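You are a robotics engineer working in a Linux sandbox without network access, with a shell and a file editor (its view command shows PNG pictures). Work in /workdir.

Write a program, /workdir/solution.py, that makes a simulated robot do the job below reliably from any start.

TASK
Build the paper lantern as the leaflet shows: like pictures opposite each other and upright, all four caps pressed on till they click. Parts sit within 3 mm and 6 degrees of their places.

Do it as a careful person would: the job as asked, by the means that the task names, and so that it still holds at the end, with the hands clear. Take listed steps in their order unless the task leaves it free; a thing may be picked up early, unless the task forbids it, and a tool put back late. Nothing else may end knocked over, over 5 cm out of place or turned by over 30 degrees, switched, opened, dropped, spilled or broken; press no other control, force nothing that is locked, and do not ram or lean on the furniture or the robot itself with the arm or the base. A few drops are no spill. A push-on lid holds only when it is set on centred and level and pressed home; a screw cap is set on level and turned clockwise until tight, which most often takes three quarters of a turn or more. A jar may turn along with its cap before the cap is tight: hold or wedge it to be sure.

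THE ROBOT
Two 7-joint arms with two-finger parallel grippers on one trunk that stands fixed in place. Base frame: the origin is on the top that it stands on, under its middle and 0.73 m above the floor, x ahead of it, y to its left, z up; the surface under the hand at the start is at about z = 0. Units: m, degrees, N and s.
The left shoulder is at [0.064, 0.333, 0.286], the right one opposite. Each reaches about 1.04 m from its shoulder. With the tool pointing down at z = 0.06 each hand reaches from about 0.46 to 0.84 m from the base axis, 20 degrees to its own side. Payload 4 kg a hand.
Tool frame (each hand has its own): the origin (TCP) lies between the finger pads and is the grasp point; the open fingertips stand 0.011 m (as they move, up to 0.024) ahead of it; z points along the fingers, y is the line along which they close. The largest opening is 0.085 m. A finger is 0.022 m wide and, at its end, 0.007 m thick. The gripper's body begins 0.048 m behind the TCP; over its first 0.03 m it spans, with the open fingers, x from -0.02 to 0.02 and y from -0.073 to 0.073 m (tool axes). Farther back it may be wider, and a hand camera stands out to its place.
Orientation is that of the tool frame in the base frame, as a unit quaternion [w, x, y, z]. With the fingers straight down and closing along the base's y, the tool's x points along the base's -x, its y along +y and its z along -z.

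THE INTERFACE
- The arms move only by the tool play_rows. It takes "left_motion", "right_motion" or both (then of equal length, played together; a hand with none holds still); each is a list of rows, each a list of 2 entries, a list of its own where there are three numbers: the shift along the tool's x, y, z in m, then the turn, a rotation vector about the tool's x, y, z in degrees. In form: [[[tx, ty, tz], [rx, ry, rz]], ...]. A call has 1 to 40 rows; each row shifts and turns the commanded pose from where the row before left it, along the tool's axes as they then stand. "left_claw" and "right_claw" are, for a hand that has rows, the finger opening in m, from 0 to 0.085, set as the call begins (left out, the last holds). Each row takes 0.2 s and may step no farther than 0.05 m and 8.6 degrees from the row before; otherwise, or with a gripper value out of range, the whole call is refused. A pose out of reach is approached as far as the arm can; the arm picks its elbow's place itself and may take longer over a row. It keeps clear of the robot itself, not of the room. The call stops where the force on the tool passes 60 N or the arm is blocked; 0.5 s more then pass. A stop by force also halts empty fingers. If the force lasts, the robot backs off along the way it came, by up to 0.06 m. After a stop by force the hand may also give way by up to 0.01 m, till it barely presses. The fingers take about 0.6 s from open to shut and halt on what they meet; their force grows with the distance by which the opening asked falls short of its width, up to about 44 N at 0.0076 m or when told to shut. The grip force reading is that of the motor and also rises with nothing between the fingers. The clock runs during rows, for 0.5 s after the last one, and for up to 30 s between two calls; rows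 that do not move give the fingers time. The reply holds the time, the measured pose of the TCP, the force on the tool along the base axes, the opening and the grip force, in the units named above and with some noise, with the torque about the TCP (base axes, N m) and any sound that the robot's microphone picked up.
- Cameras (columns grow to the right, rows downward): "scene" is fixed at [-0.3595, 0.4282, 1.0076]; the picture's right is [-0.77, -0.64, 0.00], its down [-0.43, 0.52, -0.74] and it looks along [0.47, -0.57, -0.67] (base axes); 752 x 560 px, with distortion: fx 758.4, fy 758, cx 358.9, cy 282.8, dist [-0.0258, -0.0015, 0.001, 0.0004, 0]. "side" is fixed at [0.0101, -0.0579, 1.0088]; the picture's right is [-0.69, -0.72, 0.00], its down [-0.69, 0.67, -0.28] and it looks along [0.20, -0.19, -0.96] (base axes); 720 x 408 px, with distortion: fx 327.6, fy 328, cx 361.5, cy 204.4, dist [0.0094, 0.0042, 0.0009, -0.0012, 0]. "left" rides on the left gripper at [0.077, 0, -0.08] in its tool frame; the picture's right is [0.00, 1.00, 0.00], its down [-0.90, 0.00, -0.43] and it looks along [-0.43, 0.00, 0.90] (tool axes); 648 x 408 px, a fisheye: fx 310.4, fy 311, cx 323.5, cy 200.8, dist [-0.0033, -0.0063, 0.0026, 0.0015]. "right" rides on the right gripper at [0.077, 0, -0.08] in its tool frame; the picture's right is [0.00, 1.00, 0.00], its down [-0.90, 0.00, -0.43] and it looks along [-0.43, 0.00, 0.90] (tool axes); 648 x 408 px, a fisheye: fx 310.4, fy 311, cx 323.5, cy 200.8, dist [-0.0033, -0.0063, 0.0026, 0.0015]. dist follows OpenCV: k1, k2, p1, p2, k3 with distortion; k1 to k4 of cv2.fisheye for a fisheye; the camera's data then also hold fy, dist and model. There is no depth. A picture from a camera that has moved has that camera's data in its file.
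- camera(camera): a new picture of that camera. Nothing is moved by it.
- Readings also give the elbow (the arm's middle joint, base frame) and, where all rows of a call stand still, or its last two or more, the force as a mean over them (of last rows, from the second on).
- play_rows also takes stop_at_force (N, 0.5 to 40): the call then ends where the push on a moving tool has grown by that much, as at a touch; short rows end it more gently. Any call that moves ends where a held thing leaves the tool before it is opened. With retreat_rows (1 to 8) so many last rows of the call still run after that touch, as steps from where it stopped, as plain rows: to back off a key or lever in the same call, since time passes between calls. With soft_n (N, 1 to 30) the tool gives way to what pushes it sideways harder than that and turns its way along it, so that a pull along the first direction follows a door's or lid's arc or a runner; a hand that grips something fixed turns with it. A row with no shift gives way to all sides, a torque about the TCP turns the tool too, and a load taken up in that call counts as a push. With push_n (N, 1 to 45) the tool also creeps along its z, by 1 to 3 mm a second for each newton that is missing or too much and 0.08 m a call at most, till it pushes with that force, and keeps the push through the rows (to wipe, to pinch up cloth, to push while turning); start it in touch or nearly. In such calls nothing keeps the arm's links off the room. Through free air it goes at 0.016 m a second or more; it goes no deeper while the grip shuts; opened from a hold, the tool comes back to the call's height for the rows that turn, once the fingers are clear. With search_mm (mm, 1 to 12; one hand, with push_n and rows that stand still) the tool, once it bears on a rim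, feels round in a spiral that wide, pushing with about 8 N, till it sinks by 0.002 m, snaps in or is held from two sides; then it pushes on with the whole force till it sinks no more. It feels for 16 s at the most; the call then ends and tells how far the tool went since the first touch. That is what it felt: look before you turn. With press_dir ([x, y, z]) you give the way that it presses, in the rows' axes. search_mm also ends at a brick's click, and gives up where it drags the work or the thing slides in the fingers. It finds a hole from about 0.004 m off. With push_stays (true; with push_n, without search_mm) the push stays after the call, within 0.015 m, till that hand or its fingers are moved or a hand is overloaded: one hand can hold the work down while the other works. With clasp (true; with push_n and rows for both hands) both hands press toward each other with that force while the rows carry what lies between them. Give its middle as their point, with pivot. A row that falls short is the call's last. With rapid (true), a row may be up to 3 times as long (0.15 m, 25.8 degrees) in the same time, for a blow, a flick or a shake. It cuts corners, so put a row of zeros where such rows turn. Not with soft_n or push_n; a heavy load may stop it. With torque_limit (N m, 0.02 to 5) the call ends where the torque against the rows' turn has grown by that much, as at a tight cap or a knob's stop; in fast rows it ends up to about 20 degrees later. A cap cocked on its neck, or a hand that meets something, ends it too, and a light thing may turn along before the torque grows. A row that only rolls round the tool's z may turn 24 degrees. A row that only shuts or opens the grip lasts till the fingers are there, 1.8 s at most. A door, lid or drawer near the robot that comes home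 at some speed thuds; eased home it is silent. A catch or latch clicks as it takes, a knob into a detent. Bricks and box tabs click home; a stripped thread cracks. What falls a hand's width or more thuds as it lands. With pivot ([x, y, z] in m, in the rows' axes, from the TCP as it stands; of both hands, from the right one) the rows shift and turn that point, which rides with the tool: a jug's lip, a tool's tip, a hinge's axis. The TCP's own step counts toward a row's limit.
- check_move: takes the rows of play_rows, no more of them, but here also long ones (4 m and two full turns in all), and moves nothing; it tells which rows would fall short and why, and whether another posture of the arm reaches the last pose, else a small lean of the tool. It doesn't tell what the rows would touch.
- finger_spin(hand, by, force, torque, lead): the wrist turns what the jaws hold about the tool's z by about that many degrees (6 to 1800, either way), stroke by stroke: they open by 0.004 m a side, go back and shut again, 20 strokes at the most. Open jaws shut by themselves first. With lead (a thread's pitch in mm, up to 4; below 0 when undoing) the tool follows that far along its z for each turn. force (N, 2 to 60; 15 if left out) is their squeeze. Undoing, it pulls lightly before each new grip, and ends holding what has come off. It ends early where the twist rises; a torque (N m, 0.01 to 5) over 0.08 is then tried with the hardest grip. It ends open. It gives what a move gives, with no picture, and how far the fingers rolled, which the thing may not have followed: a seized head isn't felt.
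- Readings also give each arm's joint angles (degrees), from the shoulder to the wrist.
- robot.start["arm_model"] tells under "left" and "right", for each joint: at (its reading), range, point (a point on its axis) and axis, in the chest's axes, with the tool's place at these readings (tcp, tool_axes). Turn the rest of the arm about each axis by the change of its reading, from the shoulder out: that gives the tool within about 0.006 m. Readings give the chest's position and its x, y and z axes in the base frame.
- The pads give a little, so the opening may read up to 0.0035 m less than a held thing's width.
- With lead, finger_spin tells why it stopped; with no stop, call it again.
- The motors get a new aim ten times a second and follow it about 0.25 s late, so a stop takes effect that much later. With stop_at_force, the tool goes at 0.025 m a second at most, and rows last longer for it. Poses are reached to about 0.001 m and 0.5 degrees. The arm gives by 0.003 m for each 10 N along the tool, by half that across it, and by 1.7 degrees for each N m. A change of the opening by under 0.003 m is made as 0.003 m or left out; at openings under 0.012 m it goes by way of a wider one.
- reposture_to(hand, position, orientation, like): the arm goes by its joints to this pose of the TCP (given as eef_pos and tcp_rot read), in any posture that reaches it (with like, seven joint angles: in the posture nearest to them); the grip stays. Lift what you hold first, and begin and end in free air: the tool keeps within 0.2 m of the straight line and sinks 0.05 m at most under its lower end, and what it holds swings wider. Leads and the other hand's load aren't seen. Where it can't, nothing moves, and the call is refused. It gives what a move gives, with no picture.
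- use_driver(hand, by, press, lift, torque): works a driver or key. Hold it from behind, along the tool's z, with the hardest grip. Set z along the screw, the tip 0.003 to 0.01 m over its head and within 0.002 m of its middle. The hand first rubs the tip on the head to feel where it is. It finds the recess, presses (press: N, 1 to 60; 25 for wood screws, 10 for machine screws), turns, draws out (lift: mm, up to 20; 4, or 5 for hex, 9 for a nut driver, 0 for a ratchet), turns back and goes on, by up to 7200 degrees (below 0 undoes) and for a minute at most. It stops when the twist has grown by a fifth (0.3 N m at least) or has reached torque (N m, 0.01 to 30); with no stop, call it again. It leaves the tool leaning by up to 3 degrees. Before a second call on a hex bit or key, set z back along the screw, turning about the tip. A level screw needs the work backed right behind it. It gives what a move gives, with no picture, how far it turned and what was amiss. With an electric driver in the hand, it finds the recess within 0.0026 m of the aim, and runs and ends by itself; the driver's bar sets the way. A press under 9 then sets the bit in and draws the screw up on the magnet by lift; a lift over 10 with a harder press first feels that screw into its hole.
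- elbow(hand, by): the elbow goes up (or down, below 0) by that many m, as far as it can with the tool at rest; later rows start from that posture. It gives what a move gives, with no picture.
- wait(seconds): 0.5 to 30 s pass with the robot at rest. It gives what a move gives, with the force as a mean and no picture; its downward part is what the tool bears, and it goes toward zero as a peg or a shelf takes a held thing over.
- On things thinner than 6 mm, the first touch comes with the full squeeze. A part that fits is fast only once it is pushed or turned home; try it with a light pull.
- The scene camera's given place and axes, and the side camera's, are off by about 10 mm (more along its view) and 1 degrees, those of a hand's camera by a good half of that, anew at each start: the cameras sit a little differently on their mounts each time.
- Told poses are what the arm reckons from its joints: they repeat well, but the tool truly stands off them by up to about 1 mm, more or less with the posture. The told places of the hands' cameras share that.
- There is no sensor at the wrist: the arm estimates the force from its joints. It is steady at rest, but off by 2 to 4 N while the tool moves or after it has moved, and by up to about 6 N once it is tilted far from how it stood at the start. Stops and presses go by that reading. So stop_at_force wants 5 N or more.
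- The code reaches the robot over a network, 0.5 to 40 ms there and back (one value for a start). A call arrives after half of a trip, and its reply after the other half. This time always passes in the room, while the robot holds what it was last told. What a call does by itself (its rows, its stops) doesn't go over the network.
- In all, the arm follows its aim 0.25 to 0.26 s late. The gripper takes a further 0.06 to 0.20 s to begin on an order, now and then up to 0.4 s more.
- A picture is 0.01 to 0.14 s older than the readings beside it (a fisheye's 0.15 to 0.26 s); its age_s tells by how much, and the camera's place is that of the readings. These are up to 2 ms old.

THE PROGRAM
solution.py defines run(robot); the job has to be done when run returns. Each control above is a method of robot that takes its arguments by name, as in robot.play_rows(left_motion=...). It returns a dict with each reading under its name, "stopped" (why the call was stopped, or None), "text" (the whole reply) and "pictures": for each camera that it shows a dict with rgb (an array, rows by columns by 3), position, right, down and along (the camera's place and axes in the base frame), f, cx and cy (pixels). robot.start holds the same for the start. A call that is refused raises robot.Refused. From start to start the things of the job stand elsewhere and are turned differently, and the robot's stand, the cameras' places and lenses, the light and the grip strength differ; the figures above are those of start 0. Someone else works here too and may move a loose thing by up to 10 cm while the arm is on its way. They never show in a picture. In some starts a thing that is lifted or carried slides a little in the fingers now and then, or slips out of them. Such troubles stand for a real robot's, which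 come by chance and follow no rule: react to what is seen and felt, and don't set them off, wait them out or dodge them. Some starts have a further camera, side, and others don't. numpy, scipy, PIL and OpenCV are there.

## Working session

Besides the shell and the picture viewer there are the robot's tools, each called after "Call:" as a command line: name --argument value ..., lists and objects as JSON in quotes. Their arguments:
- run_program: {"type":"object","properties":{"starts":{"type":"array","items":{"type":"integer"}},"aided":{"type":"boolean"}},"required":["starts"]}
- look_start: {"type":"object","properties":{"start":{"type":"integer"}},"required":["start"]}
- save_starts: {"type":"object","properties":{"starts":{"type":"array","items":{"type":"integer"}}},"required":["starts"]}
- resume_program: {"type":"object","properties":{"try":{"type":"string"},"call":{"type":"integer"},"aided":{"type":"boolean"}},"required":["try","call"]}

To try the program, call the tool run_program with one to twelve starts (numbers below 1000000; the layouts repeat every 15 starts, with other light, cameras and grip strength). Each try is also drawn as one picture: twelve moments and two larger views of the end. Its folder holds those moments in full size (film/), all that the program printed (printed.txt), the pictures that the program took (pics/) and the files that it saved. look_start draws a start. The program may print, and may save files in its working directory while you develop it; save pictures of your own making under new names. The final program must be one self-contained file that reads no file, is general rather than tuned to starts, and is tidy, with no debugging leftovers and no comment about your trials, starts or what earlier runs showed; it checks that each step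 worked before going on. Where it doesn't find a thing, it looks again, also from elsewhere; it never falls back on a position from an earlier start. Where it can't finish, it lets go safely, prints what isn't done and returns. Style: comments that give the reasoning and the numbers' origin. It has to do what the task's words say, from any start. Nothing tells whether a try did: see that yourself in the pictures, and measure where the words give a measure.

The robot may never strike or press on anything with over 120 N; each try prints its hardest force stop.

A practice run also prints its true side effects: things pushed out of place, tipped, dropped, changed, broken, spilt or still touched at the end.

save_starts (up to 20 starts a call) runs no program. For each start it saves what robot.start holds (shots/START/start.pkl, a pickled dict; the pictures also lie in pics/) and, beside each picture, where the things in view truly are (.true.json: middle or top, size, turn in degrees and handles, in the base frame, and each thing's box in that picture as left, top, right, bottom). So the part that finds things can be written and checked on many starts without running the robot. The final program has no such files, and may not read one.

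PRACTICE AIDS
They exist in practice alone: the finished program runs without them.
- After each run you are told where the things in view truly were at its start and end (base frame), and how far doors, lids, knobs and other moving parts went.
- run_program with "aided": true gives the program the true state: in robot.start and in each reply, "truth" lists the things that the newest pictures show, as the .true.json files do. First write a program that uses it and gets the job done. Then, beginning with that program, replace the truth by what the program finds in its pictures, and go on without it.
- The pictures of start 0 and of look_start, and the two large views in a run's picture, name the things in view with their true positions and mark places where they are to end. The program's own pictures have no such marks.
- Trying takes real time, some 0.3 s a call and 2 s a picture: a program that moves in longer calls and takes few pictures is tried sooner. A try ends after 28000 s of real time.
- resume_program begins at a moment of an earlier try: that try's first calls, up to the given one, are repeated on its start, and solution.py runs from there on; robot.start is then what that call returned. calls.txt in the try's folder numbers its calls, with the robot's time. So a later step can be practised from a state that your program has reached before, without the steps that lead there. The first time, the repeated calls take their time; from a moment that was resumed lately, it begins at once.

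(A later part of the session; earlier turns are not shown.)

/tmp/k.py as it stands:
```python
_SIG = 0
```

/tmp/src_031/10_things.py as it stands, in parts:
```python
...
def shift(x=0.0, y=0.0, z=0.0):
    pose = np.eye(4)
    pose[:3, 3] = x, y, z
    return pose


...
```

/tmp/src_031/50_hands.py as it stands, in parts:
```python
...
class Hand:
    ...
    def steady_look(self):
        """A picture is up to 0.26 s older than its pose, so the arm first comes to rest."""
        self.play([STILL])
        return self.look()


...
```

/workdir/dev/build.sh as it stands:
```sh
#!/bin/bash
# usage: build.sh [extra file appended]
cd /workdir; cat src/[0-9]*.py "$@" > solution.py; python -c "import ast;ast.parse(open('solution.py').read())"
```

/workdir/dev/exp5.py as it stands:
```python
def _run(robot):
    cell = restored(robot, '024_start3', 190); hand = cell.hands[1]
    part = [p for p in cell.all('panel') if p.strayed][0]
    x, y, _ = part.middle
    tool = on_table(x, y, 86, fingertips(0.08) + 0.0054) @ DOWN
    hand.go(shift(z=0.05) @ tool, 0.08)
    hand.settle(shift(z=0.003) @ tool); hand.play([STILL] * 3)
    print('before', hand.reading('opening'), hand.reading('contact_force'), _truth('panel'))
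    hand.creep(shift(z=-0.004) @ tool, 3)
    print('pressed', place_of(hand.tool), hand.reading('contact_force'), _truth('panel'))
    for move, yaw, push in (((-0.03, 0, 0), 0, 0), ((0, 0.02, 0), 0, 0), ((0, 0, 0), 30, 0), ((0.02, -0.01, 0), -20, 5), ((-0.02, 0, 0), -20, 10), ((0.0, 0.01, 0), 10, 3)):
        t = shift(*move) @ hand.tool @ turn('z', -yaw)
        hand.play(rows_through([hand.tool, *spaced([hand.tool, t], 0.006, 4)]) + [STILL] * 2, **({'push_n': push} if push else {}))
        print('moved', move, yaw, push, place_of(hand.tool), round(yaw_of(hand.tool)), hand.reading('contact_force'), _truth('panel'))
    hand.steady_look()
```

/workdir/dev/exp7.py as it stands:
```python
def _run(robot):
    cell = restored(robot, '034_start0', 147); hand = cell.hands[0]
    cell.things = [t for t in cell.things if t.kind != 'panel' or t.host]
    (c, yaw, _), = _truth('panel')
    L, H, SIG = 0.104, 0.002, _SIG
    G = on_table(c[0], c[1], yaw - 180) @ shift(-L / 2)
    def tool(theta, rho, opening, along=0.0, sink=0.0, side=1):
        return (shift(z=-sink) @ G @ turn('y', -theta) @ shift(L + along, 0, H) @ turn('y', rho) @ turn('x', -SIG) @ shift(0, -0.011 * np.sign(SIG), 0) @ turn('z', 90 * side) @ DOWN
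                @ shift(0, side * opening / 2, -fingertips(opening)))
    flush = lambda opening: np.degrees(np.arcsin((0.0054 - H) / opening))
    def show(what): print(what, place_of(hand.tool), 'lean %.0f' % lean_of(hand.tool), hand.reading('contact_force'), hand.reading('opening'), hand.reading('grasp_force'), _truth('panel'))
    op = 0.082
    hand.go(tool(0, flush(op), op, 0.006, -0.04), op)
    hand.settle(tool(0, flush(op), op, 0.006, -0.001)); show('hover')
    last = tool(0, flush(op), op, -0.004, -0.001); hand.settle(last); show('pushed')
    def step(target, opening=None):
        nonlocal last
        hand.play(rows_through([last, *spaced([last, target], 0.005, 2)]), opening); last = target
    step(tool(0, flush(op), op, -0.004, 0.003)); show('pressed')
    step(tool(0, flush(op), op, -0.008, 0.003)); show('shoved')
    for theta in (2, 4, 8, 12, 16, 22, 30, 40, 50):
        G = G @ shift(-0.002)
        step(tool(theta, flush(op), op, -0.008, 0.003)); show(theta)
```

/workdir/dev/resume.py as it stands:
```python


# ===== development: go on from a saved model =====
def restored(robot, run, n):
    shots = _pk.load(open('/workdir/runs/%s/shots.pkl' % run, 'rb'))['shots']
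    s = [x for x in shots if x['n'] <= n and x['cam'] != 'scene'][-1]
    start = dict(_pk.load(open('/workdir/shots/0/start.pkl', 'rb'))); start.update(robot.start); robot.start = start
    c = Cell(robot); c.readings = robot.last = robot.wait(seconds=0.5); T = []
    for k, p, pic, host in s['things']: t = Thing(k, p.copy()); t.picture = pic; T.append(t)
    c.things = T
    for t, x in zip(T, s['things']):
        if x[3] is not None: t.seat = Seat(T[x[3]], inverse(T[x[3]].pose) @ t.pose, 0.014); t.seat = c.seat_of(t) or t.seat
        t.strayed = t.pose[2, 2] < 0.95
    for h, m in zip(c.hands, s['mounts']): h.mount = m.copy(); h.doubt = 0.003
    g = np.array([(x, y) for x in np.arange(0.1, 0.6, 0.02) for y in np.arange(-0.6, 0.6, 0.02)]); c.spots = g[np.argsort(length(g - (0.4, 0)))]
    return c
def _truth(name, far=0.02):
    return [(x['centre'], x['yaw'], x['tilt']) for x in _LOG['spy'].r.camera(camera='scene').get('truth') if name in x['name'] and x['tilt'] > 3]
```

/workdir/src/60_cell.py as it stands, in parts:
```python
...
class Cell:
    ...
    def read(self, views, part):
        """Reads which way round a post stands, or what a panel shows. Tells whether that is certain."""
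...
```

Call:
resume_program --try "034_start0" --call 147 --aided true

```text
start 0: the program ran to its end; ended at 260 s after 34 calls; force stops 0; side effects: none; picture: runs/037_start0/film.png
truly, at the start (base frame, m): lantern base middle [0.272, -0.188, 0.013], turned -66.0 degrees; battery candle middle [0.03, -0.193, 0.036], turned 2.0 degrees; grooved post middle [0.342, -0.397, 0.095], turned -106.0 degrees; grooved post middle [0.329, -0.445, 0.095], turned -16.0 degrees; grooved post middle [0.315, -0.493, 0.095], turned -106.0 degrees; grooved post middle [0.301, -0.541, 0.095], turned 164.0 degrees; toadstool panel middle [0.201, 0.03, 0.071], turned -92.0 degrees; fir panel middle [0.246, 0.029, 0.071], turned -92.0 degrees; toadstool panel middle [0.336, 0.026, 0.071], turned -92.0 degrees; fir panel middle [0.291, 0.027, 0.071], turned -92.0 degrees; crown frame middle [0.061, -0.575, 0.006], turned -9.0 degrees; post cap middle [0.059, -0.069, 0.011], turned -114.0 degrees; post cap middle [0.028, -0.255, 0.011], turned 112.0 degrees; post cap middle [0.17, -0.352, 0.011], turned 143.0 degrees; post cap middle [0.141, -0.434, 0.011], turned -18.0 degrees; panel rack middle [0.266, 0.028, 0.014], turned -92.0 degrees
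truly, at the end (base frame, m): lantern base middle [0.272, -0.188, 0.013], turned -66.0 degrees; battery candle middle [0.03, -0.193, 0.036], turned 2.0 degrees; grooved post middle [0.342, -0.397, 0.095], turned -106.0 degrees; grooved post middle [0.329, -0.445, 0.095], turned -16.0 degrees; grooved post middle [0.315, -0.493, 0.095], turned -106.0 degrees; grooved post middle [0.301, -0.541, 0.095], turned 164.0 degrees; toadstool panel middle [0.202, 0.031, 0.071], turned -92.0 degrees; fir panel middle [0.247, 0.029, 0.071], turned -92.0 degrees; toadstool panel middle [0.337, 0.025, 0.071], turned -92.0 degrees; fir panel middle [0.43, 0.23, 0.003], turned -180.0 degrees; crown frame middle [0.061, -0.575, 0.006], turned -9.0 degrees; post cap middle [0.059, -0.069, 0.011], turned -114.0 degrees; post cap middle [0.028, -0.255, 0.011], turned 112.0 degrees; post cap middle [0.17, -0.352, 0.011], turned 143.0 degrees; post cap middle [0.141, -0.434, 0.011], turned -18.0 degrees; panel rack middle [0.268, 0.028, 0.014], turned -92.0 degrees
```

```bash
cd /workdir; grep -v "^END" runs/037_start0/printed.txt | cut -c1-160 | head -22
```

```text
hover [0.467 0.231 0.017] lean 2 [1.3, -0.6, -1.1] 0.0823 0.0 [([0.45, 0.231, 0.003], -179.0, 90)]
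pushed [0.458 0.231 0.017] lean 2 [1.3, -0.3, 1.1] 0.0823 0.0 [([0.446, 0.23, 0.003], -179.0, 90)]
pressed [0.458 0.231 0.015] lean 3 [1.5, 0.7, 4.6] 0.0829 1.5 [([0.446, 0.23, 0.003], -179.0, 90)]
shoved [0.456 0.231 0.015] lean 3 [2.4, 0.4, 4.5] 0.0829 3.2 [([0.444, 0.23, 0.003], -179.0, 90)]
2 [0.452 0.231 0.017] lean 1 [0.8, -2.0, 2.3] 0.0829 1.5 [([0.441, 0.23, 0.003], -179.0, 90)]
4 [0.449 0.231 0.018] lean 2 [0.8, 0.0, 3.4] 0.0823 0.4 [([0.44, 0.23, 0.003], -179.0, 90)]
8 [0.445 0.23  0.021] lean 5 [2.6, -1.4, 0.3] 0.0823 0.1 [([0.436, 0.229, 0.003], -180.0, 90)]
12 [0.442 0.231 0.025] lean 9 [2.4, -0.5, -0.3] 0.0823 0.4 [([0.433, 0.23, 0.003], -180.0, 90)]
16 [0.438 0.231 0.028] lean 13 [2.0, 0.4, -0.6] 0.0823 0.1 [([0.431, 0.23, 0.003], -180.0, 90)]
22 [0.432 0.231 0.034] lean 20 [0.7, -2.7, -0.9] 0.0823 0.1 [([0.43, 0.23, 0.003], -180.0, 90)]
30 [0.425 0.23  0.039] lean 27 [2.6, -1.4, -1.2] 0.0823 0.1 [([0.43, 0.23, 0.003], -180.0, 90)]
40 [0.423 0.231 0.042] lean 29 [1.7, -2.5, -1.2] 0.0823 0.0 [([0.43, 0.23, 0.003], -180.0, 90)]
50 [0.425 0.231 0.044] lean 30 [2.1, -1.6, -0.1] 0.0823 0.0 [([0.43, 0.23, 0.003], -180.0, 90)]
real time 25 s, cpu 1 s
                                                                                                                                                                
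```

```bash
cd /workdir; python - <<'E'
s=open('dev/exp7.py').read()
a=s.index("    step(tool(0, flush(op), op, -0.008, 0.003))")
s=s[:a].replace("cell.hands[0]","cell.hands[1]")+'''    for theta in (0, 0, 1, 2, 4, 6, 9, 12, 16, 22, 30, 40, 50):
        G = G @ shift(-0.0025); op -= 0.0032 * (theta < 20)
        step(tool(theta, flush(op), op, -0.004, 0.003), op); show(theta)
        if theta in (1, 4): hand.steady_look()
'''
open('dev/exp7.py','w').write(s)
E
dev/build.sh dev/trace.py dev/resume.py dev/exp7.py /tmp/k.py
```

```text
(no output)
```

Call:
resume_program --try "034_start0" --call 147 --aided true

```text
start 0: the program ran to its end; ended at 270 s after 47 calls; force stops 0; side effects: none; picture: runs/038_start0/film.png
truly, at the start (base frame, m): lantern base middle [0.272, -0.188, 0.013], turned -66.0 degrees; battery candle middle [0.03, -0.193, 0.036], turned 2.0 degrees; grooved post middle [0.342, -0.397, 0.095], turned -106.0 degrees; grooved post middle [0.329, -0.445, 0.095], turned -16.0 degrees; grooved post middle [0.315, -0.493, 0.095], turned -106.0 degrees; grooved post middle [0.301, -0.541, 0.095], turned 164.0 degrees; toadstool panel middle [0.201, 0.03, 0.071], turned -92.0 degrees; fir panel middle [0.246, 0.029, 0.071], turned -92.0 degrees; toadstool panel middle [0.336, 0.026, 0.071], turned -92.0 degrees; fir panel middle [0.291, 0.027, 0.071], turned -92.0 degrees; crown frame middle [0.061, -0.575, 0.006], turned -9.0 degrees; post cap middle [0.059, -0.069, 0.011], turned -114.0 degrees; post cap middle [0.028, -0.255, 0.011], turned 112.0 degrees; post cap middle [0.17, -0.352, 0.011], turned 143.0 degrees; post cap middle [0.141, -0.434, 0.011], turned -18.0 degrees; panel rack middle [0.266, 0.028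, 0.014], turned -92.0 degrees
truly, at the end (base frame, m): lantern base middle [0.272, -0.188, 0.013], turned -66.0 degrees; battery candle middle [0.03, -0.193, 0.036], turned 2.0 degrees; grooved post middle [0.342, -0.397, 0.095], turned -106.0 degrees; grooved post middle [0.329, -0.445, 0.095], turned -16.0 degrees; grooved post middle [0.315, -0.493, 0.095], turned -106.0 degrees; grooved post middle [0.301, -0.541, 0.095], turned 164.0 degrees; toadstool panel middle [0.202, 0.031, 0.071], turned -92.0 degrees; fir panel middle [0.247, 0.029, 0.071], turned -92.0 degrees; toadstool panel middle [0.337, 0.025, 0.071], turned -92.0 degrees; fir panel middle [0.435, 0.231, 0.003], turned -179.0 degrees; crown frame middle [0.061, -0.575, 0.006], turned -9.0 degrees; post cap middle [0.059, -0.069, 0.011], turned -114.0 degrees; post cap middle [0.028, -0.255, 0.011], turned 112.0 degrees; post cap middle [0.17, -0.352, 0.011], turned 143.0 degrees; panel rack middle [0.268, 0.028, 0.014], turned -92.0 degrees
```

```bash
cd /workdir; grep -v "^END" runs/038_start0/printed.txt | cut -c1-160 | head -22; ls runs/038_start0/pics | grep right.png
```

```text
hover [0.468 0.232 0.017] lean 3 [2.2, 1.7, 0.9] 0.082 0.1 [([0.45, 0.231, 0.003], -179.0, 90)]
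pushed [0.458 0.231 0.017] lean 2 [2.5, 0.7, 1.9] 0.0823 0.0 [([0.444, 0.231, 0.003], -179.0, 90)]
pressed [0.458 0.232 0.015] lean 2 [3.4, 1.0, 4.6] 0.0823 1.1 [([0.444, 0.231, 0.003], -179.0, 90)]
0 [0.458 0.231 0.016] lean 3 [4.4, 0.6, 5.4] 0.0795 1.8 [([0.444, 0.23, 0.003], -179.0, 90)]
0 [0.457 0.231 0.018] lean 2 [4.1, 1.6, 5.9] 0.0753 1.7 [([0.441, 0.23, 0.003], -179.0, 90)]
1 [0.456 0.231 0.019] lean 2 [3.9, 0.5, 5.1] 0.0717 1.0 [([0.438, 0.23, 0.003], -179.0, 90)]
2 [0.454 0.231 0.021] lean 0 [1.7, 2.5, 2.3] 0.07 0.1 [([0.436, 0.23, 0.003], -179.0, 90)]
4 [0.452 0.231 0.023] lean 1 [1.6, 2.1, 0.7] 0.0652 0.1 [([0.435, 0.231, 0.003], -179.0, 90)]
6 [0.45  0.231 0.026] lean 3 [1.7, 1.9, 0.6] 0.0619 0.1 [([0.435, 0.231, 0.003], -179.0, 90)]
9 [0.447 0.231 0.031] lean 6 [1.8, 2.5, 0.7] 0.0591 0.0 [([0.435, 0.231, 0.003], -179.0, 90)]
12 [0.444 0.232 0.036] lean 9 [0.2, 1.5, 0.2] 0.056 0.1 [([0.435, 0.231, 0.003], -179.0, 90)]
16 [0.441 0.231 0.041] lean 13 [0.7, -0.3, -0.2] 0.0532 0.0 [([0.435, 0.231, 0.003], -179.0, 90)]
22 [0.433 0.231 0.048] lean 19 [1.2, -0.3, 0.7] 0.0532 0.0 [([0.435, 0.231, 0.003], -179.0, 90)]
30 [0.423 0.231 0.056] lean 27 [1.5, -1.2, 1.0] 0.0532 0.0 [([0.435, 0.231, 0.003], -179.0, 90)]
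40 [0.41  0.231 0.064] lean 37 [1.3, -0.3, 1.0] 0.0532 0.0 [([0.435, 0.231, 0.003], -179.0, 90)]
50 [0.396 0.23  0.069] lean 45 [-1.0, -0.3, -1.0] 0.0532 0.0 [([0.435, 0.231, 0.003], -179.0, 90)]
real time 32 s, cpu 2 s
                                                                                                                                                                
200_right.png
206_right.png
```

```bash
cd /workdir; python - <<'E'
import cv2,numpy as np
a=cv2.imread('runs/038_start0/pics/200_right.png'); b=cv2.imread('runs/038_start0/pics/206_right.png')
cv2.imwrite('/tmp/m.png',np.vstack([cv2.resize(x[190:330,170:480],None,fx=4,fy=4,interpolation=cv2.INTER_CUBIC) for x in (a,b)]))
E
```

```text
(no output)
```

View /tmp/m.png

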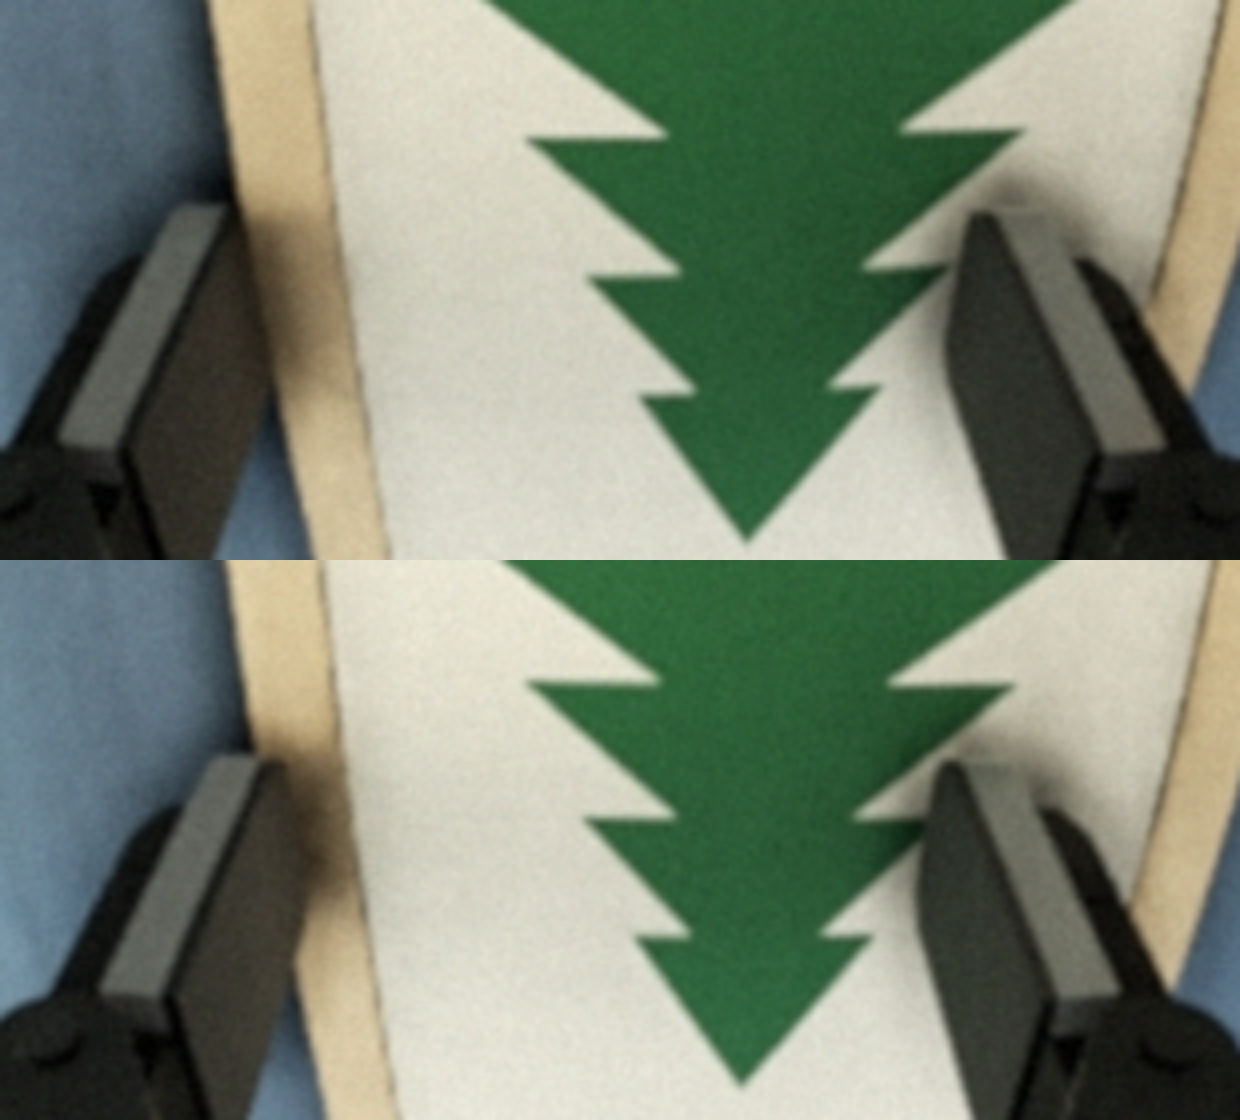

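```bash
cd /workdir && wc -l src/*.py && ls dev && ls runs | tail -20 && cat dev/exp7.py
```

```text
   287 src/10_things.py
   247 src/20_arms.py
   451 src/30_vision.py
   239 src/40_plans.py
   264 src/50_hands.py
   444 src/60_cell.py
   387 src/70_job.py
  2319 total
__pycache__
build.sh
cam0.py
common.py
drop.py
ed.py
exp2.py
exp3.py
exp4.py
exp5.py
exp6.py
exp7.py
exp_full_aided.py
exp_panel.py
extra_truth
feas.py
judge.py
lay
layouts.py
lib0.py
mont.py
resume.py
slides.py
src_v1
trace.py
030_start60
030_start62
030_start64
030_start65
030_start67
031_start1002
032_start2000
032_start2001
032_start2002
032_start2003
032_start2004
032_start2005
032_start2006
032_start2007
033_start3
034_start0
035_start0
036_start0
037_start0
038_start0


def _run(robot):
    cell = restored(robot, '034_start0', 147); hand = cell.hands[1]
    cell.things = [t for t in cell.things if t.kind != 'panel' or t.host]
    (c, yaw, _), = _truth('panel')
    L, H, SIG = 0.104, 0.002, _SIG
    G = on_table(c[0], c[1], yaw - 180) @ shift(-L / 2)
    def tool(theta, rho, opening, along=0.0, sink=0.0, side=1):
        return (shift(z=-sink) @ G @ turn('y', -theta) @ shift(L + along, 0, H) @ turn('y', rho) @ turn('x', -SIG) @ shift(0, -0.011 * np.sign(SIG), 0) @ turn('z', 90 * side) @ DOWN
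                @ shift(0, side * opening / 2, -fingertips(opening)))
    flush = lambda opening: np.degrees(np.arcsin((0.0054 - H) / opening))
    def show(what): print(what, place_of(hand.tool), 'lean %.0f' % lean_of(hand.tool), hand.reading('contact_force'), hand.reading('opening'), hand.reading('grasp_force'), _truth('panel'))
    op = 0.082
    hand.go(tool(0, flush(op), op, 0.006, -0.04), op)
    hand.settle(tool(0, flush(op), op, 0.006, -0.001)); show('hover')
    last = tool(0, flush(op), op, -0.004, -0.001); hand.settle(last); show('pushed')
    def step(target, opening=None):
        nonlocal last
        hand.play(rows_through([last, *spaced([last, target], 0.005, 2)]), opening); last = target
    step(tool(0, flush(op), op, -0.004, 0.003)); show('pressed')
    for theta in (0, 0, 1, 2, 4, 6, 9, 12, 16, 22, 30, 40, 50):
        G = G @ shift(-0.0025); op -= 0.0032 * (theta < 20)
        step(tool(theta, flush(op), op, -0.004, 0.003), op); show(theta)
        if theta in (1, 4): hand.steady_look()
```

```bash
cd /workdir && cat src/10_things.py src/20_arms.py
```

```text
"""Builds the paper lantern: candle, four posts, toadstool panels, fir panels, crown, four caps.

The program keeps a model of the table: every thing is a few convex solids with a colour and a
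pose. The hand cameras fill that model in, and correct it just before each grip and each fit.
Grips and paths are chosen by trying candidates against the model, every fit is made with a
guarded move, and every part is looked at again before the next one is fetched.

Units are m, degrees and N. A pose is a 4 x 4 matrix in the robot's base frame.
"""
import heapq
import itertools

import cv2
import numpy as np
from scipy.optimize import linear_sum_assignment
from scipy.spatial import ConvexHull
from scipy.spatial.transform import Rotation


class Trouble(Exception):
    """A step did not work; the text says what was seen or felt."""


class OutOfReach(Trouble):
    """A move was not begun, as no path was found or the arm could not follow it."""


class Stuck(Exception):
    """The job cannot be finished; the text says why."""


# ------------------------------------------------------------------------------------------ poses

def shift(x=0.0, y=0.0, z=0.0):
    pose = np.eye(4)
    pose[:3, 3] = x, y, z
    return pose


def turn(axis, degrees):
    """Rotation about 'x', 'y' or 'z'; an array of angles gives a stack of poses."""
    angle = np.radians(degrees)
    pose = np.tile(np.eye(4), np.shape(angle) + (1, 1))
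    i, j = {'x': (1, 2), 'y': (2, 0), 'z': (0, 1)}[axis]
    pose[..., i, i] = pose[..., j, j] = np.cos(angle)
    pose[..., j, i] = np.sin(angle)
    pose[..., i, j] = -np.sin(angle)
    return pose


def nudge(step):
    """Pose from a shift and a rotation vector in radians."""
    pose = shift(*step[:3])
    pose[:3, :3] = Rotation.from_rotvec(step[3:6]).as_matrix()
    return pose


def step_between(start, end):
    """Shift and rotation vector (radians), in the axes of start, that lead to end."""
    pose = inverse(start) @ end
    return np.r_[pose[:3, 3], Rotation.from_matrix(pose[:3, :3]).as_rotvec()]


def on_table(x, y, yaw=0.0, z=0.0):
    return shift(x, y, z) @ turn('z', yaw)


def inverse(pose):
    return np.linalg.inv(pose)


def carry(pose, points):
    """Points of a frame, expressed in that frame's parent."""
    return np.asarray(points) @ np.swapaxes(pose[..., :3, :3], -1, -2) + pose[..., None, :3, 3]


def place_of(pose):
    return pose[..., :3, 3]


def yaw_of(pose):
    return np.degrees(np.arctan2(pose[..., 1, 0], pose[..., 0, 0]))


def lean_of(tool):
    """Degrees between the fingers and straight down."""
    return np.degrees(np.arccos(np.clip(-tool[..., 2, 2], -1, 1)))


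def apart(first, second):
    """Distance and angle between two poses."""
    step = step_between(first, second)
    return length(step[:3]), np.degrees(length(step[3:]))


def near(first, second, distance, angle):
    return np.less(apart(first, second), (distance, angle)).all()


def wrap(degrees, period=360.0):
    return (degrees + period / 2) % period - period / 2


def length(vectors):
    return np.linalg.norm(vectors, axis=-1)


def unit(vectors):
    return vectors / (length(vectors)[..., None] + 1e-12)


def flattened(turned):
    """A rotation matrix, turned the least so that one of its axes stands upright."""
    axis = turned[:, np.abs(turned[2]).argmax()]
    axis = axis * np.sign(axis[2])
    return Rotation.from_rotvec(unit(np.cross(axis, (0, 0, 1))) * np.arccos(min(1, axis[2]))).as_matrix() @ turned


DOWN = np.diag([-1.0, 1.0, -1.0, 1.0])      # fingers down, closing along y
QUARTERS = (0, 90, 180, 270)


# ----------------------------------------------------------------------------------------- things

class Solid:
    """A convex piece of a thing: corners and faces for the cameras, a bounding box for paths."""

    def __init__(self, points, colour, frame=np.eye(4), round_=False, mark=False):
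        low, high = points.min(0), points.max(0)
        self.frame, self.half = frame @ shift(*(low + high) / 2), (high - low) / 2
        self.points = carry(frame, points)
        self.faces = np.unique(ConvexHull(self.points).equations.round(7), axis=0)
        self.colour, self.round = colour, round_
        self.mark = mark        # a mark is the mouth of a hole: seen, but in nobody's way

    def holds(self, points):
        return (points @ self.faces[:, :3].T + self.faces[:, 3] < 0).all(-1)


def block(size, at, colour, frame=np.eye(4), mark=False):
    """A box that stands on the point at."""
    corners = np.array(list(itertools.product((-0.5, 0.5), (-0.5, 0.5), (0, 1)))) * size
    return Solid(corners, colour, frame @ shift(*at), mark=mark)


def lathe(profile, at, colour, mark=False):
    """A round solid from (radius, height) pairs."""
    angles = np.radians(np.arange(0, 360, 15))
    rings = [np.c_[r * np.cos(angles), r * np.sin(angles), np.full(len(angles), z)] for r, z in profile]
    return Solid(np.vstack(rings), colour, shift(*at), round_=True, mark=mark)


# The kit's sizes were measured in close pictures and by touch. A thing's origin is the middle of
# its foot, z is up as it stands in the lantern.
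CORNER = 0.058          # sockets, posts, panels and crown holes lie this far from the middle
BASE_TOP = 0.026
TENON = 0.014           # a post's square foot, which sinks into the socket
SHOULDER = 0.145        # of a post, over its foot; the pin stands on it
PIN = 0.024
PANEL_HEIGHT = 0.130
CROWN_THICK = 0.012
CAP_HEIGHT = 0.022
RECESS = 0.010          # the candle sinks this far into the base
CROWN_SEAT = BASE_TOP - TENON + SHOULDER
CORNERS = [(x * CORNER, y * CORNER) for x, y in ((-1, -1), (1, -1), (1, 1), (-1, 1))]
FILM = 0.0002           # thickness given to a mark

SHAPES = {
    'base': [block((0.156, 0.156, BASE_TOP), (0, 0, 0), 'brown')]
    + [block((0.0124, 0.0124, FILM), (x, y, BASE_TOP), 'hole', mark=True) for x, y in CORNERS],
    'candle': [lathe([(0.020, 0), (0.020, 0.050)], (0, 0, 0), 'white'),
               lathe([(0.003, 0), (0.005, 0.008), (0.001, 0.022)], (0, 0, 0.050), 'flame')],
    'post': [block((0.020, 0.020, SHOULDER - TENON), (0, 0, TENON), 'wood'),
             block((0.012, 0.012, TENON), (0, 0, 0), 'wood'),
             lathe([(0.004, 0), (0.004, 0.019), (0.002, PIN)], (0, 0, SHOULDER), 'wood')],
    'panel': [block((0.104, 0.0054, PANEL_HEIGHT), (0, 0, 0), 'wood')],
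    'crown': [block((0.152, 0.030, CROWN_THICK), (0, 0.061, 0), 'brown', turn('z', a)) for a in QUARTERS]
    + [lathe([(0.00475, 0), (0.00475, FILM)], (x, y, CROWN_THICK), 'hole', mark=True) for x, y in CORNERS],
    'cap': [lathe([(0.011, 0), (0.011, 0.013), (0.0095, 0.0175), (0.006, 0.0207), (0.001, CAP_HEIGHT)],
                  (0, 0, 0), 'brown'),
            lathe([(0.004, 0), (0.004, FILM)], (0, 0, -FILM / 4), 'hole', mark=True)],
    'post rack': [block((0.200, 0.052, 0.024), (0, 0, 0), 'orange')],
    'panel rack': [block((0.132, 0.180, 0.028), (0, 0, 0), 'orange')],
    'paper box': [block((0.215, 0.155, 0.025), (0, 0, 0), 'white')],
    'leaflet': [block((0.420, 0.004, 0.300), (0, 0, 0), 'white', shift(0, -0.0945, 0.004) @ turn('x', -30)),
                block((0.420, 0.193, 0.004), (0, 0, 0), 'white')]
    + [block((0.004, 0.100, 0.170), (x, 0.040, 0), 'white') for x in (-0.13, 0.13)],
}

# For each host and kind of part: where the parts stand in it, and how far they slide down into it.
# A post's grooves face its own +x and +y, and so its two neighbours in the lantern.
SEATS = {
    'post rack': {'post': ([shift(x, 0, 0.010) for x in (-0.075, -0.025, 0.025, 0.075)], TENON)},
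    'panel rack': {'panel': ([shift(0, y, 0.006) for y in (-0.0675, -0.0225, 0.0225, 0.0675)], 0.022)},
    'base': {
        'candle': ([shift(z=BASE_TOP - RECESS)], RECESS),
        'post': ([turn('z', a) @ shift(-CORNER, -CORNER, BASE_TOP - TENON) for a in QUARTERS], TENON),
        'panel': ([turn('z', a) @ shift(0, -CORNER, BASE_TOP) for a in QUARTERS], CROWN_SEAT - BASE_TOP),
        'crown': ([shift(z=CROWN_SEAT)], PIN),
        'cap': ([shift(x, y, CROWN_SEAT + CROWN_THICK) for x, y in CORNERS], PIN - CROWN_THICK),
    },
}
PERIODS = {'leaflet': 360, 'panel rack': 180, 'post rack': 180, 'base': 90, 'crown': 90, 'paper box': 180}


class Seat:
    """A place for a part: in the lantern, in a rack or, with no host, on the table."""

    def __init__(self, host, local, entry):
        self.host, self.local = host, local
        self.entry = entry      # how far the part slides down into it

    @property
    def pose(self):
        return self.local if self.host is None else self.host.pose @ self.local


class Thing:
    def __init__(self, kind, pose, seat=None, solids=None):
        self.kind, self.pose, self.seat, self.solids = kind, pose, seat, solids or SHAPES[kind]
        self.radius = max(length(solid.points).max() for solid in self.solids)
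        self.picture = None     # of a panel: 'toadstool' or 'fir'
        self.built_in = False   # seen to sit right in the lantern
        self.strayed = False    # has fallen or been moved, and may lie anyhow
        self.seats = {part: [Seat(self, place, entry) for place in places]
                      for part, (places, entry) in SEATS.get(kind, {}).items()}

    @property
    def host(self):
        return self.seat and self.seat.host

    @property
    def place(self):
        return place_of(self.pose)

    @property
    def middle(self):
        points = carry(self.pose, np.vstack([solid.points for solid in self.solids]))
        return (points.min(0) + points.max(0)) / 2

    @property
    def lowest(self):
        return min(carry(self.pose, solid.points)[:, 2].min() for solid in self.solids)

    def laid_flat(self, pose):
        """The pose nearest to this one in which it rests on the table."""
        corners = np.vstack([solid.points for solid in self.solids])
        middle, flat = (corners.min(0) + corners.max(0)) / 2, np.eye(4)
        flat[:3, :3] = flattened(pose[:3, :3])
        flat = shift(*carry(pose, [middle])[0]) @ flat @ shift(*-middle)
        return shift(z=-carry(flat, corners)[:, 2].min()) @ flat

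    @property
    def tone(self):
        """Things of one tone cannot be told from each other by colour."""
        return 'pale' if self.solids[0].colour in ('wood', 'white') else self.solids[0].colour

    @property
    def shades(self):
        """The colours that its pixels may have."""
        own = {solid.colour for solid in self.solids} | {'hole'}
        return tuple(sorted(own | {'white', 'toadstool', 'fir'} if self.kind == 'panel' else own))

    def core(self, count=80):
        """Points spread through its body, in its own frame."""
        corners = np.vstack([solid.points for solid in self.solids])
        points = np.random.default_rng(0).uniform(corners.min(0), corners.max(0), (4 * count, 3))
        return points[np.any([solid.holds(points) for solid in self.solids], 0)][:count]

    def skin(self, spacing=0.016):
        """Points on the edges of its solids' boxes, in its own frame, to test a path with."""
        points = []
        for solid in self.solids:
            if not solid.mark:
                axes = [np.linspace(-h, h, int(np.ceil(2 * h / spacing)) + 1) for h in solid.half]
                grid = np.array(list(itertools.product(*axes)))
                points.append(carry(solid.frame, grid[np.isclose(np.abs(grid), solid.half).sum(1) >= 2]))
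        return np.vstack(points)


def move_group(group, pose):
    """Moves things together, so that the first comes to a pose."""
    move = pose @ inverse(group[0].pose)
    for thing in group:
        thing.pose = move @ thing.pose


# ------------------------------------------------------------------------------ arms and free room

def fingertips(opening):
    """How far the fingertips stand ahead of the TCP: they swing on links 57 mm long."""
    return np.sqrt(0.05715 ** 2 - (opening / 2 - 0.0049) ** 2) - 0.032


def hand_balls(opening):
    """The hand and wrist as balls (x, y, z, radius) in the tool frame, drawn round their outline."""
    tip, gap, balls = fingertips(opening), opening / 2, []
    for side in (-1, 1):
        balls += [(x, side * (gap + 0.004), tip - 0.004, 0.004) for x in (-0.008, 0, 0.008)]
        balls += [(x, side * (gap + 0.007), tip - back, 0.007)
                  for x in (-0.005, 0.005) for back in (0.013, 0.024, 0.035)]
        balls += [(x, side * (gap + out), tip - 0.05, 0.011) for x in (-0.007, 0.007) for out in (0.009, 0.022)]
        balls += [(0, side * (0.039 + 0.55 * gap), tip - 0.072, 0.016),
                  (0, side * (0.052 + 0.2 * gap), -0.075, 0.016)]
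    balls += [(0, y, z, 0.021) for y in (-0.022, 0, 0.022) for z in (-0.069, -0.092)]       # palm
    balls += [(0, 0, z, 0.043) for z in (-0.128, -0.165, -0.2, -0.24, -0.28)]               # body and wrist
    balls += [(0.083, 0, -0.1, 0.022), (0.055, 0, -0.118, 0.012)]                           # camera
    balls += [(-0.043, 0, -0.104, 0.025)]                                                   # box opposite
    balls += [(0.058, y, -0.157, 0.022) for y in (-0.03, 0, 0.03)]                          # wrist module
    return np.array(balls)


def gap_to_rod(points, start, end, radius):
    """Distance of points (..., n, 3) from a rod with round ends (..., 3)."""
    start, along = start[..., None, :], (end - start)[..., None, :]
    share = np.clip(((points - start) * along).sum(-1) / (along ** 2).sum(-1), 0, 1)
    return length(points - start - share[..., None] * along) - radius


def gaps_to(things, points, radii, far=0.04, table=True):
    """Distance of balls from the things and the table; exact up to far."""
    flat, radii = points.reshape(-1, 3), np.broadcast_to(radii, points.shape[:-1]).ravel()
    low = np.flatnonzero(flat[:, 2] - radii < 0.3 + far)
    gaps = flat[:, 2] - radii if table else np.full(len(flat), far)
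    for thing in things:
        near = low[length(flat[low] - thing.place) < thing.radius + radii[low] + far]
        for solid in thing.solids if len(near) else ():
            if not solid.mark:
                local = np.abs(carry(inverse(thing.pose @ solid.frame), flat[near]))
                if solid.round:
                    local[:, 0], local[:, 1] = np.hypot(local[:, 0], local[:, 1]), -1
                out = local - solid.half
                gap = length(np.maximum(out, 0)) + np.minimum(out.max(1), 0) - radii[near]
                gaps[near] = np.minimum(gaps[near], gap)
    return gaps.reshape(points.shape[:-1])


class Arm:
    """Shoulder, elbow and wrist of one arm. Angles count about +z and +y of the upright arm."""

    THICK = 0.055       # radius that takes in the links and their joint housings

    def __init__(self, model, chest):
        points, axes = np.array(model['point']) + chest, np.array(model['axis'])
        self.shoulder = np.array([points[0, 0], points[0, 1], points[1, 2]])
        self.foot = self.shoulder * (1, 1, 0)
        links = np.diff([self.foot, points[1], points[3], points[5], np.array(model['tcp']) + chest], axis=0)
        self.upper, self.fore, self.hand = length(links[1:])
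        self.signs = np.ones(7)
        self.signs[::2] = np.sign((axes[::2] * links).sum(1))
        self.low, self.high = np.array(model['range']).T

    def chain(self, q):
        """Elbow, wrist and tool pose for rows of joint angles."""
        q = np.asarray(q, float).T
        elbow = shift(*self.shoulder) @ turn('z', q[0]) @ turn('y', q[1]) @ turn('z', q[2]) @ shift(z=self.upper)
        wrist = elbow @ turn('y', q[3]) @ turn('z', q[4]) @ shift(z=self.fore)
        tool = wrist @ turn('y', q[5]) @ turn('z', q[6] + 180) @ shift(z=self.hand)
        return place_of(elbow), place_of(wrist), tool

    def solve(self, tool):
        """Joint angles with the elbow straight up; out of reach, the elbow comes out stretched."""
        x, y, z = np.moveaxis(place_of(tool) - self.hand * tool[..., :3, 2] - self.shoulder, -1, 0)
        span = x * x + y * y + z * z - self.upper ** 2 - self.fore ** 2
        bend = np.arccos(np.clip(span / (2 * self.upper * self.fore), -1, 1))
        lean = (np.arctan2(np.hypot(x, y), z)
                - np.arctan2(self.fore * np.sin(bend), self.upper + self.fore * np.cos(bend)))
        swing = np.arctan2(y, x)
        m = turn('y', -np.degrees(lean + bend)) @ turn('z', -np.degrees(swing)) @ tool @ turn('z', 180)
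        return np.degrees(np.stack([swing, lean, 0 * lean, bend, np.arctan2(m[..., 1, 2], m[..., 0, 2]),
                                    np.arccos(np.clip(m[..., 2, 2], -1, 1)),
                                    np.arctan2(m[..., 2, 1], -m[..., 2, 0])], -1))

    def slack(self, q):
        """Degrees left to the nearest limit, after a reserve for the arm's own choice of elbow.

        A stretched elbow or wrist counts as a limit too: rows do not get through there.
        """
        low = np.maximum(self.low + (10, 5, 0, 0, 0, 0, 12), (-180, -180, -180, 15, -100, 15, -180))
        high = np.minimum(self.high - (10, 5, 0, 3, 0, 3, 12), (180, 180, 180, 180, 100, 180, 180))
        return np.minimum(q - low, high - q).min(-1)

    def balls(self, q, tool_balls):
        """Centres (..., n, 3) and radii of hand, wrist, forearm and upper arm, in that order."""
        elbow, wrist, tool = self.chain(q)
        links = [wrist + (elbow - wrist) * t for t in np.linspace(0, 1, 6)]
        links += [elbow + (self.shoulder - elbow) * t for t in np.linspace(0, 1, 9)[1:-1]]
        return (np.concatenate([carry(tool, tool_balls[:, :3]), np.stack(links, -2)], -2),
                np.r_[tool_balls[:, 3], np.full(len(links), self.THICK)])


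class Room:
    """What one arm has to keep clear of: the table, the things on it, the mast and both arms."""

    MAST = [(np.array([0, 0, 0.0]), np.array([0, 0, 0.05]), 0.055),           # clamp between the arms
            (np.array([0, 0, 0.08]), np.array([-0.22, 0, 1.0]), 0.03)]        # the mast leans back
    ROBOT_GAP = 0.01        # the arm's own guard wants more room than its outline takes

    def __init__(self, arm, things, other_arm, other_q):
        self.arm, self.things = arm, things
        elbow, wrist, tool = other_arm.chain(other_q)
        self.rods = self.MAST + [(other_arm.foot, other_arm.shoulder, Arm.THICK),
                                 (other_arm.shoulder, elbow, Arm.THICK), (elbow, wrist, Arm.THICK),
                                 (wrist, place_of(tool) - 0.05 * tool[:3, 2], 0.09)]

    def clearance(self, q, tool_balls):
        """Least distance of the arm from anything, for rows of joint angles.

        Parts far from the fingertips are known less well, so they are taken up to 8 mm larger.
        """
        arm, n = self.arm, len(tool_balls)
        points, radii = arm.balls(q.reshape(-1, 7), tool_balls)
        radii = radii + np.clip(0.25 * (radii - 0.008), 0, 0.008)
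        gap = gaps_to(self.things, points, radii).min(-1)
        for start, end, radius in self.rods:
            gap = np.minimum(gap, (gap_to_rod(points, start, end, radius + self.ROBOT_GAP) - radii).min(-1))
        own = gap_to_rod(points[:, :n], arm.foot, arm.shoulder, 0.048)
        own = np.minimum(own, gap_to_rod(points[:, :n], arm.shoulder, points[:, n + 5], Arm.THICK))
        return np.minimum(gap, (own - radii[:n]).min(-1)).reshape(q.shape[:-1])

    def allows(self, poses, tool_balls, margin):
        """For a stack of tool poses: whether each is within reach and clear by margin."""
        q = self.arm.solve(poses)
        good = self.arm.slack(q) > 0
        if good.any():
            good[good] = self.clearance(q[good], tool_balls) > margin
        return good

    def route(self, start, end, tool_balls, load, margin=0.015):
        """A free path between two sets of joint angles, as legs of tool poses, or None.

        Legs are straight in joint space, which keeps them within the limits and bends them round
        the arm's own foot. Where an end lies closer to something than margin, the margin grows
        from there along the way.
        """
        arm, ends = self.arm, np.array([start, end])
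        at_ends = np.minimum(self.clearance(ends, tool_balls), margin) - 0.001
        end_places = place_of(arm.chain(ends)[2])

        def free(q):
            away = length(place_of(arm.chain(q)[2])[:, None] - end_places) + 0.002 * np.abs(q[:, 6:] - ends[:, 6])
            return self.clearance(q, tool_balls) > np.minimum(margin, (at_ends + 0.15 * away).min(1))

        ways = itertools.chain(self.low_ways(start, end, tool_balls) if load else (),
                               self.detours(start, end), self.rambles(start, end, free))
        for stops in self.round_lantern(ways) if load and load.kind == 'cap' else ways:
            legs = [self.leg(a, b) for a, b in zip(stops, stops[1:])]
            q = np.vstack(legs)
            if free(q[::4]).all() and free(q).all():
                return [arm.chain(leg)[2] for leg in legs]
        return None

    def moved(self, q, by):
        """The posture with the tool shifted."""
        via = self.arm.solve(shift(*by) @ self.arm.chain(q)[2])
        via[6] = q[6] + wrap(via[6] - q[6])
        return via

    def lifted(self, q, height, out=0):
        """The posture with the tool at another height, and farther from the shoulder by out."""
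        place = place_of(self.arm.chain(q)[2])
        return self.moved(q, unit((place - self.arm.shoulder) * (1, 1, 0)) * out + (0, 0, height - place[2]))

    def low_ways(self, start, end, tool_balls):
        """A load that has to go up goes along first and rises last, so that it does not fall far if it falls."""
        low, high = self.arm.chain([start, end])[2][:, 2, 3]
        for share, lift in itertools.product((0.8, 0.65, 0.5, 0.35), (0.025, 0.05)) if high > low + 0.1 else ():
            vias = np.array([self.lifted(start + share * (end - start), height) for height in (low + lift, high)])
            if (self.arm.slack(vias) > 0).all() and self.clearance(vias.mean(0), tool_balls) > 0.03:
                yield start, self.lifted(start, low + lift), *vias, end

    def round_lantern(self, ways):
        """A cap that fell into the lantern could not be got out, so a path over it is first tried bent round it."""
        middle = next(thing.place for thing in self.things if thing.kind == 'base')
        for stops in ways:
            for number in range(1, len(stops)):
                q = self.leg(stops[number - 1], stops[number])
                off = (place_of(self.arm.chain(q)[2]) - middle) * (1, 1, 0)
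                q, off = q[length(off).argmin()], off[length(off).argmin()]
                for out in (0.09, -0.09) if length(off) < 0.055 else ():
                    via = self.moved(q, out * unit(off) - off + (0, 0, 0.02))
                    if self.arm.slack(via) > 0:
                        yield *stops[:number], via, *stops[number:]
            yield stops

    def detours(self, start, end):
        """Plain paths as lists of stops: straight first, then lifted and bent outward more and more."""
        arm = self.arm

        def lifted(q, height, out=0):
            return self.lifted(q, max(height, arm.chain(q)[2][2, 3]), out)

        yield start, end
        for height in np.arange(min(arm.chain(q)[2][2, 3] for q in (start, end)), 0.56, 0.035):
            first, last = lifted(start, height), lifted(end, height)
            choices = [[first], [last], [first, last]]
            for out in (0, 0.08, -0.08, 0.16, -0.16):
                half = lifted((start + end) / 2, height, out)
                choices += [[half], [first, half, last]]
            yield from ([start, *vias, end] for vias in choices if all(arm.slack(via) > 0 for via in vias))

    def rambles(self, start, end, free):
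        """A path for tight places: trees grow from both ends toward chance postures until they meet."""
        chance, weights = np.random.default_rng(0), np.array([1, 1, 0, 1, 0.5, 0.5, 0.2])
        trees = [[[start]], [[end]]]            # each branch lists its stops from the root on

        def grow(tree, aim):
            branch = min(tree, key=lambda stops: length((stops[-1] - aim) * weights))
            leg = self.leg(branch[-1], aim)
            reached = np.argmin(np.r_[free(leg[1:]), False])
            tree += [branch + [leg[n]] for n in {reached // 2, reached} if n]
            return branch + [leg[reached]], reached == len(leg) - 1

        for count in range(400):
            aim = start + (end - start) * chance.uniform() + chance.normal(0, 1, 7) * (20, 0, 0, 0, 10, 0, 25)
            aim[1], aim[3] = chance.uniform(-25, 55), 144 - abs(chance.normal(0, 40))
            aim[5] = 180 - aim[1] - aim[3] + chance.normal(10, 25)      # fingers roughly down
            if self.arm.slack(aim) > 0:
                one = grow(trees[count % 2], aim)[0]
                other, met = grow(trees[1 - count % 2], one[-1])
                if met:
                    stops, short = (one + other[::-1] if count % 2 == 0 else other + one[::-1]), [0]
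                    while short[-1] < len(stops) - 1:
                        short.append(next((n for n in range(len(stops) - 1, short[-1], -1)
                                           if free(self.leg(stops[short[-1]], stops[n])).all()), short[-1] + 1))
                    yield [stops[n] for n in short]

    def leg(self, start, end):
        """Joint angles from start to end, about 15 mm or 5 degrees of the tool apart."""
        tool = self.arm.chain(np.linspace(start, end, 5))[2]
        count = max(length(np.diff(place_of(tool), axis=0)).sum() / 0.015, np.abs(end - start).max() / 5)
        return np.linspace(start, end, int(count) + 2)
```

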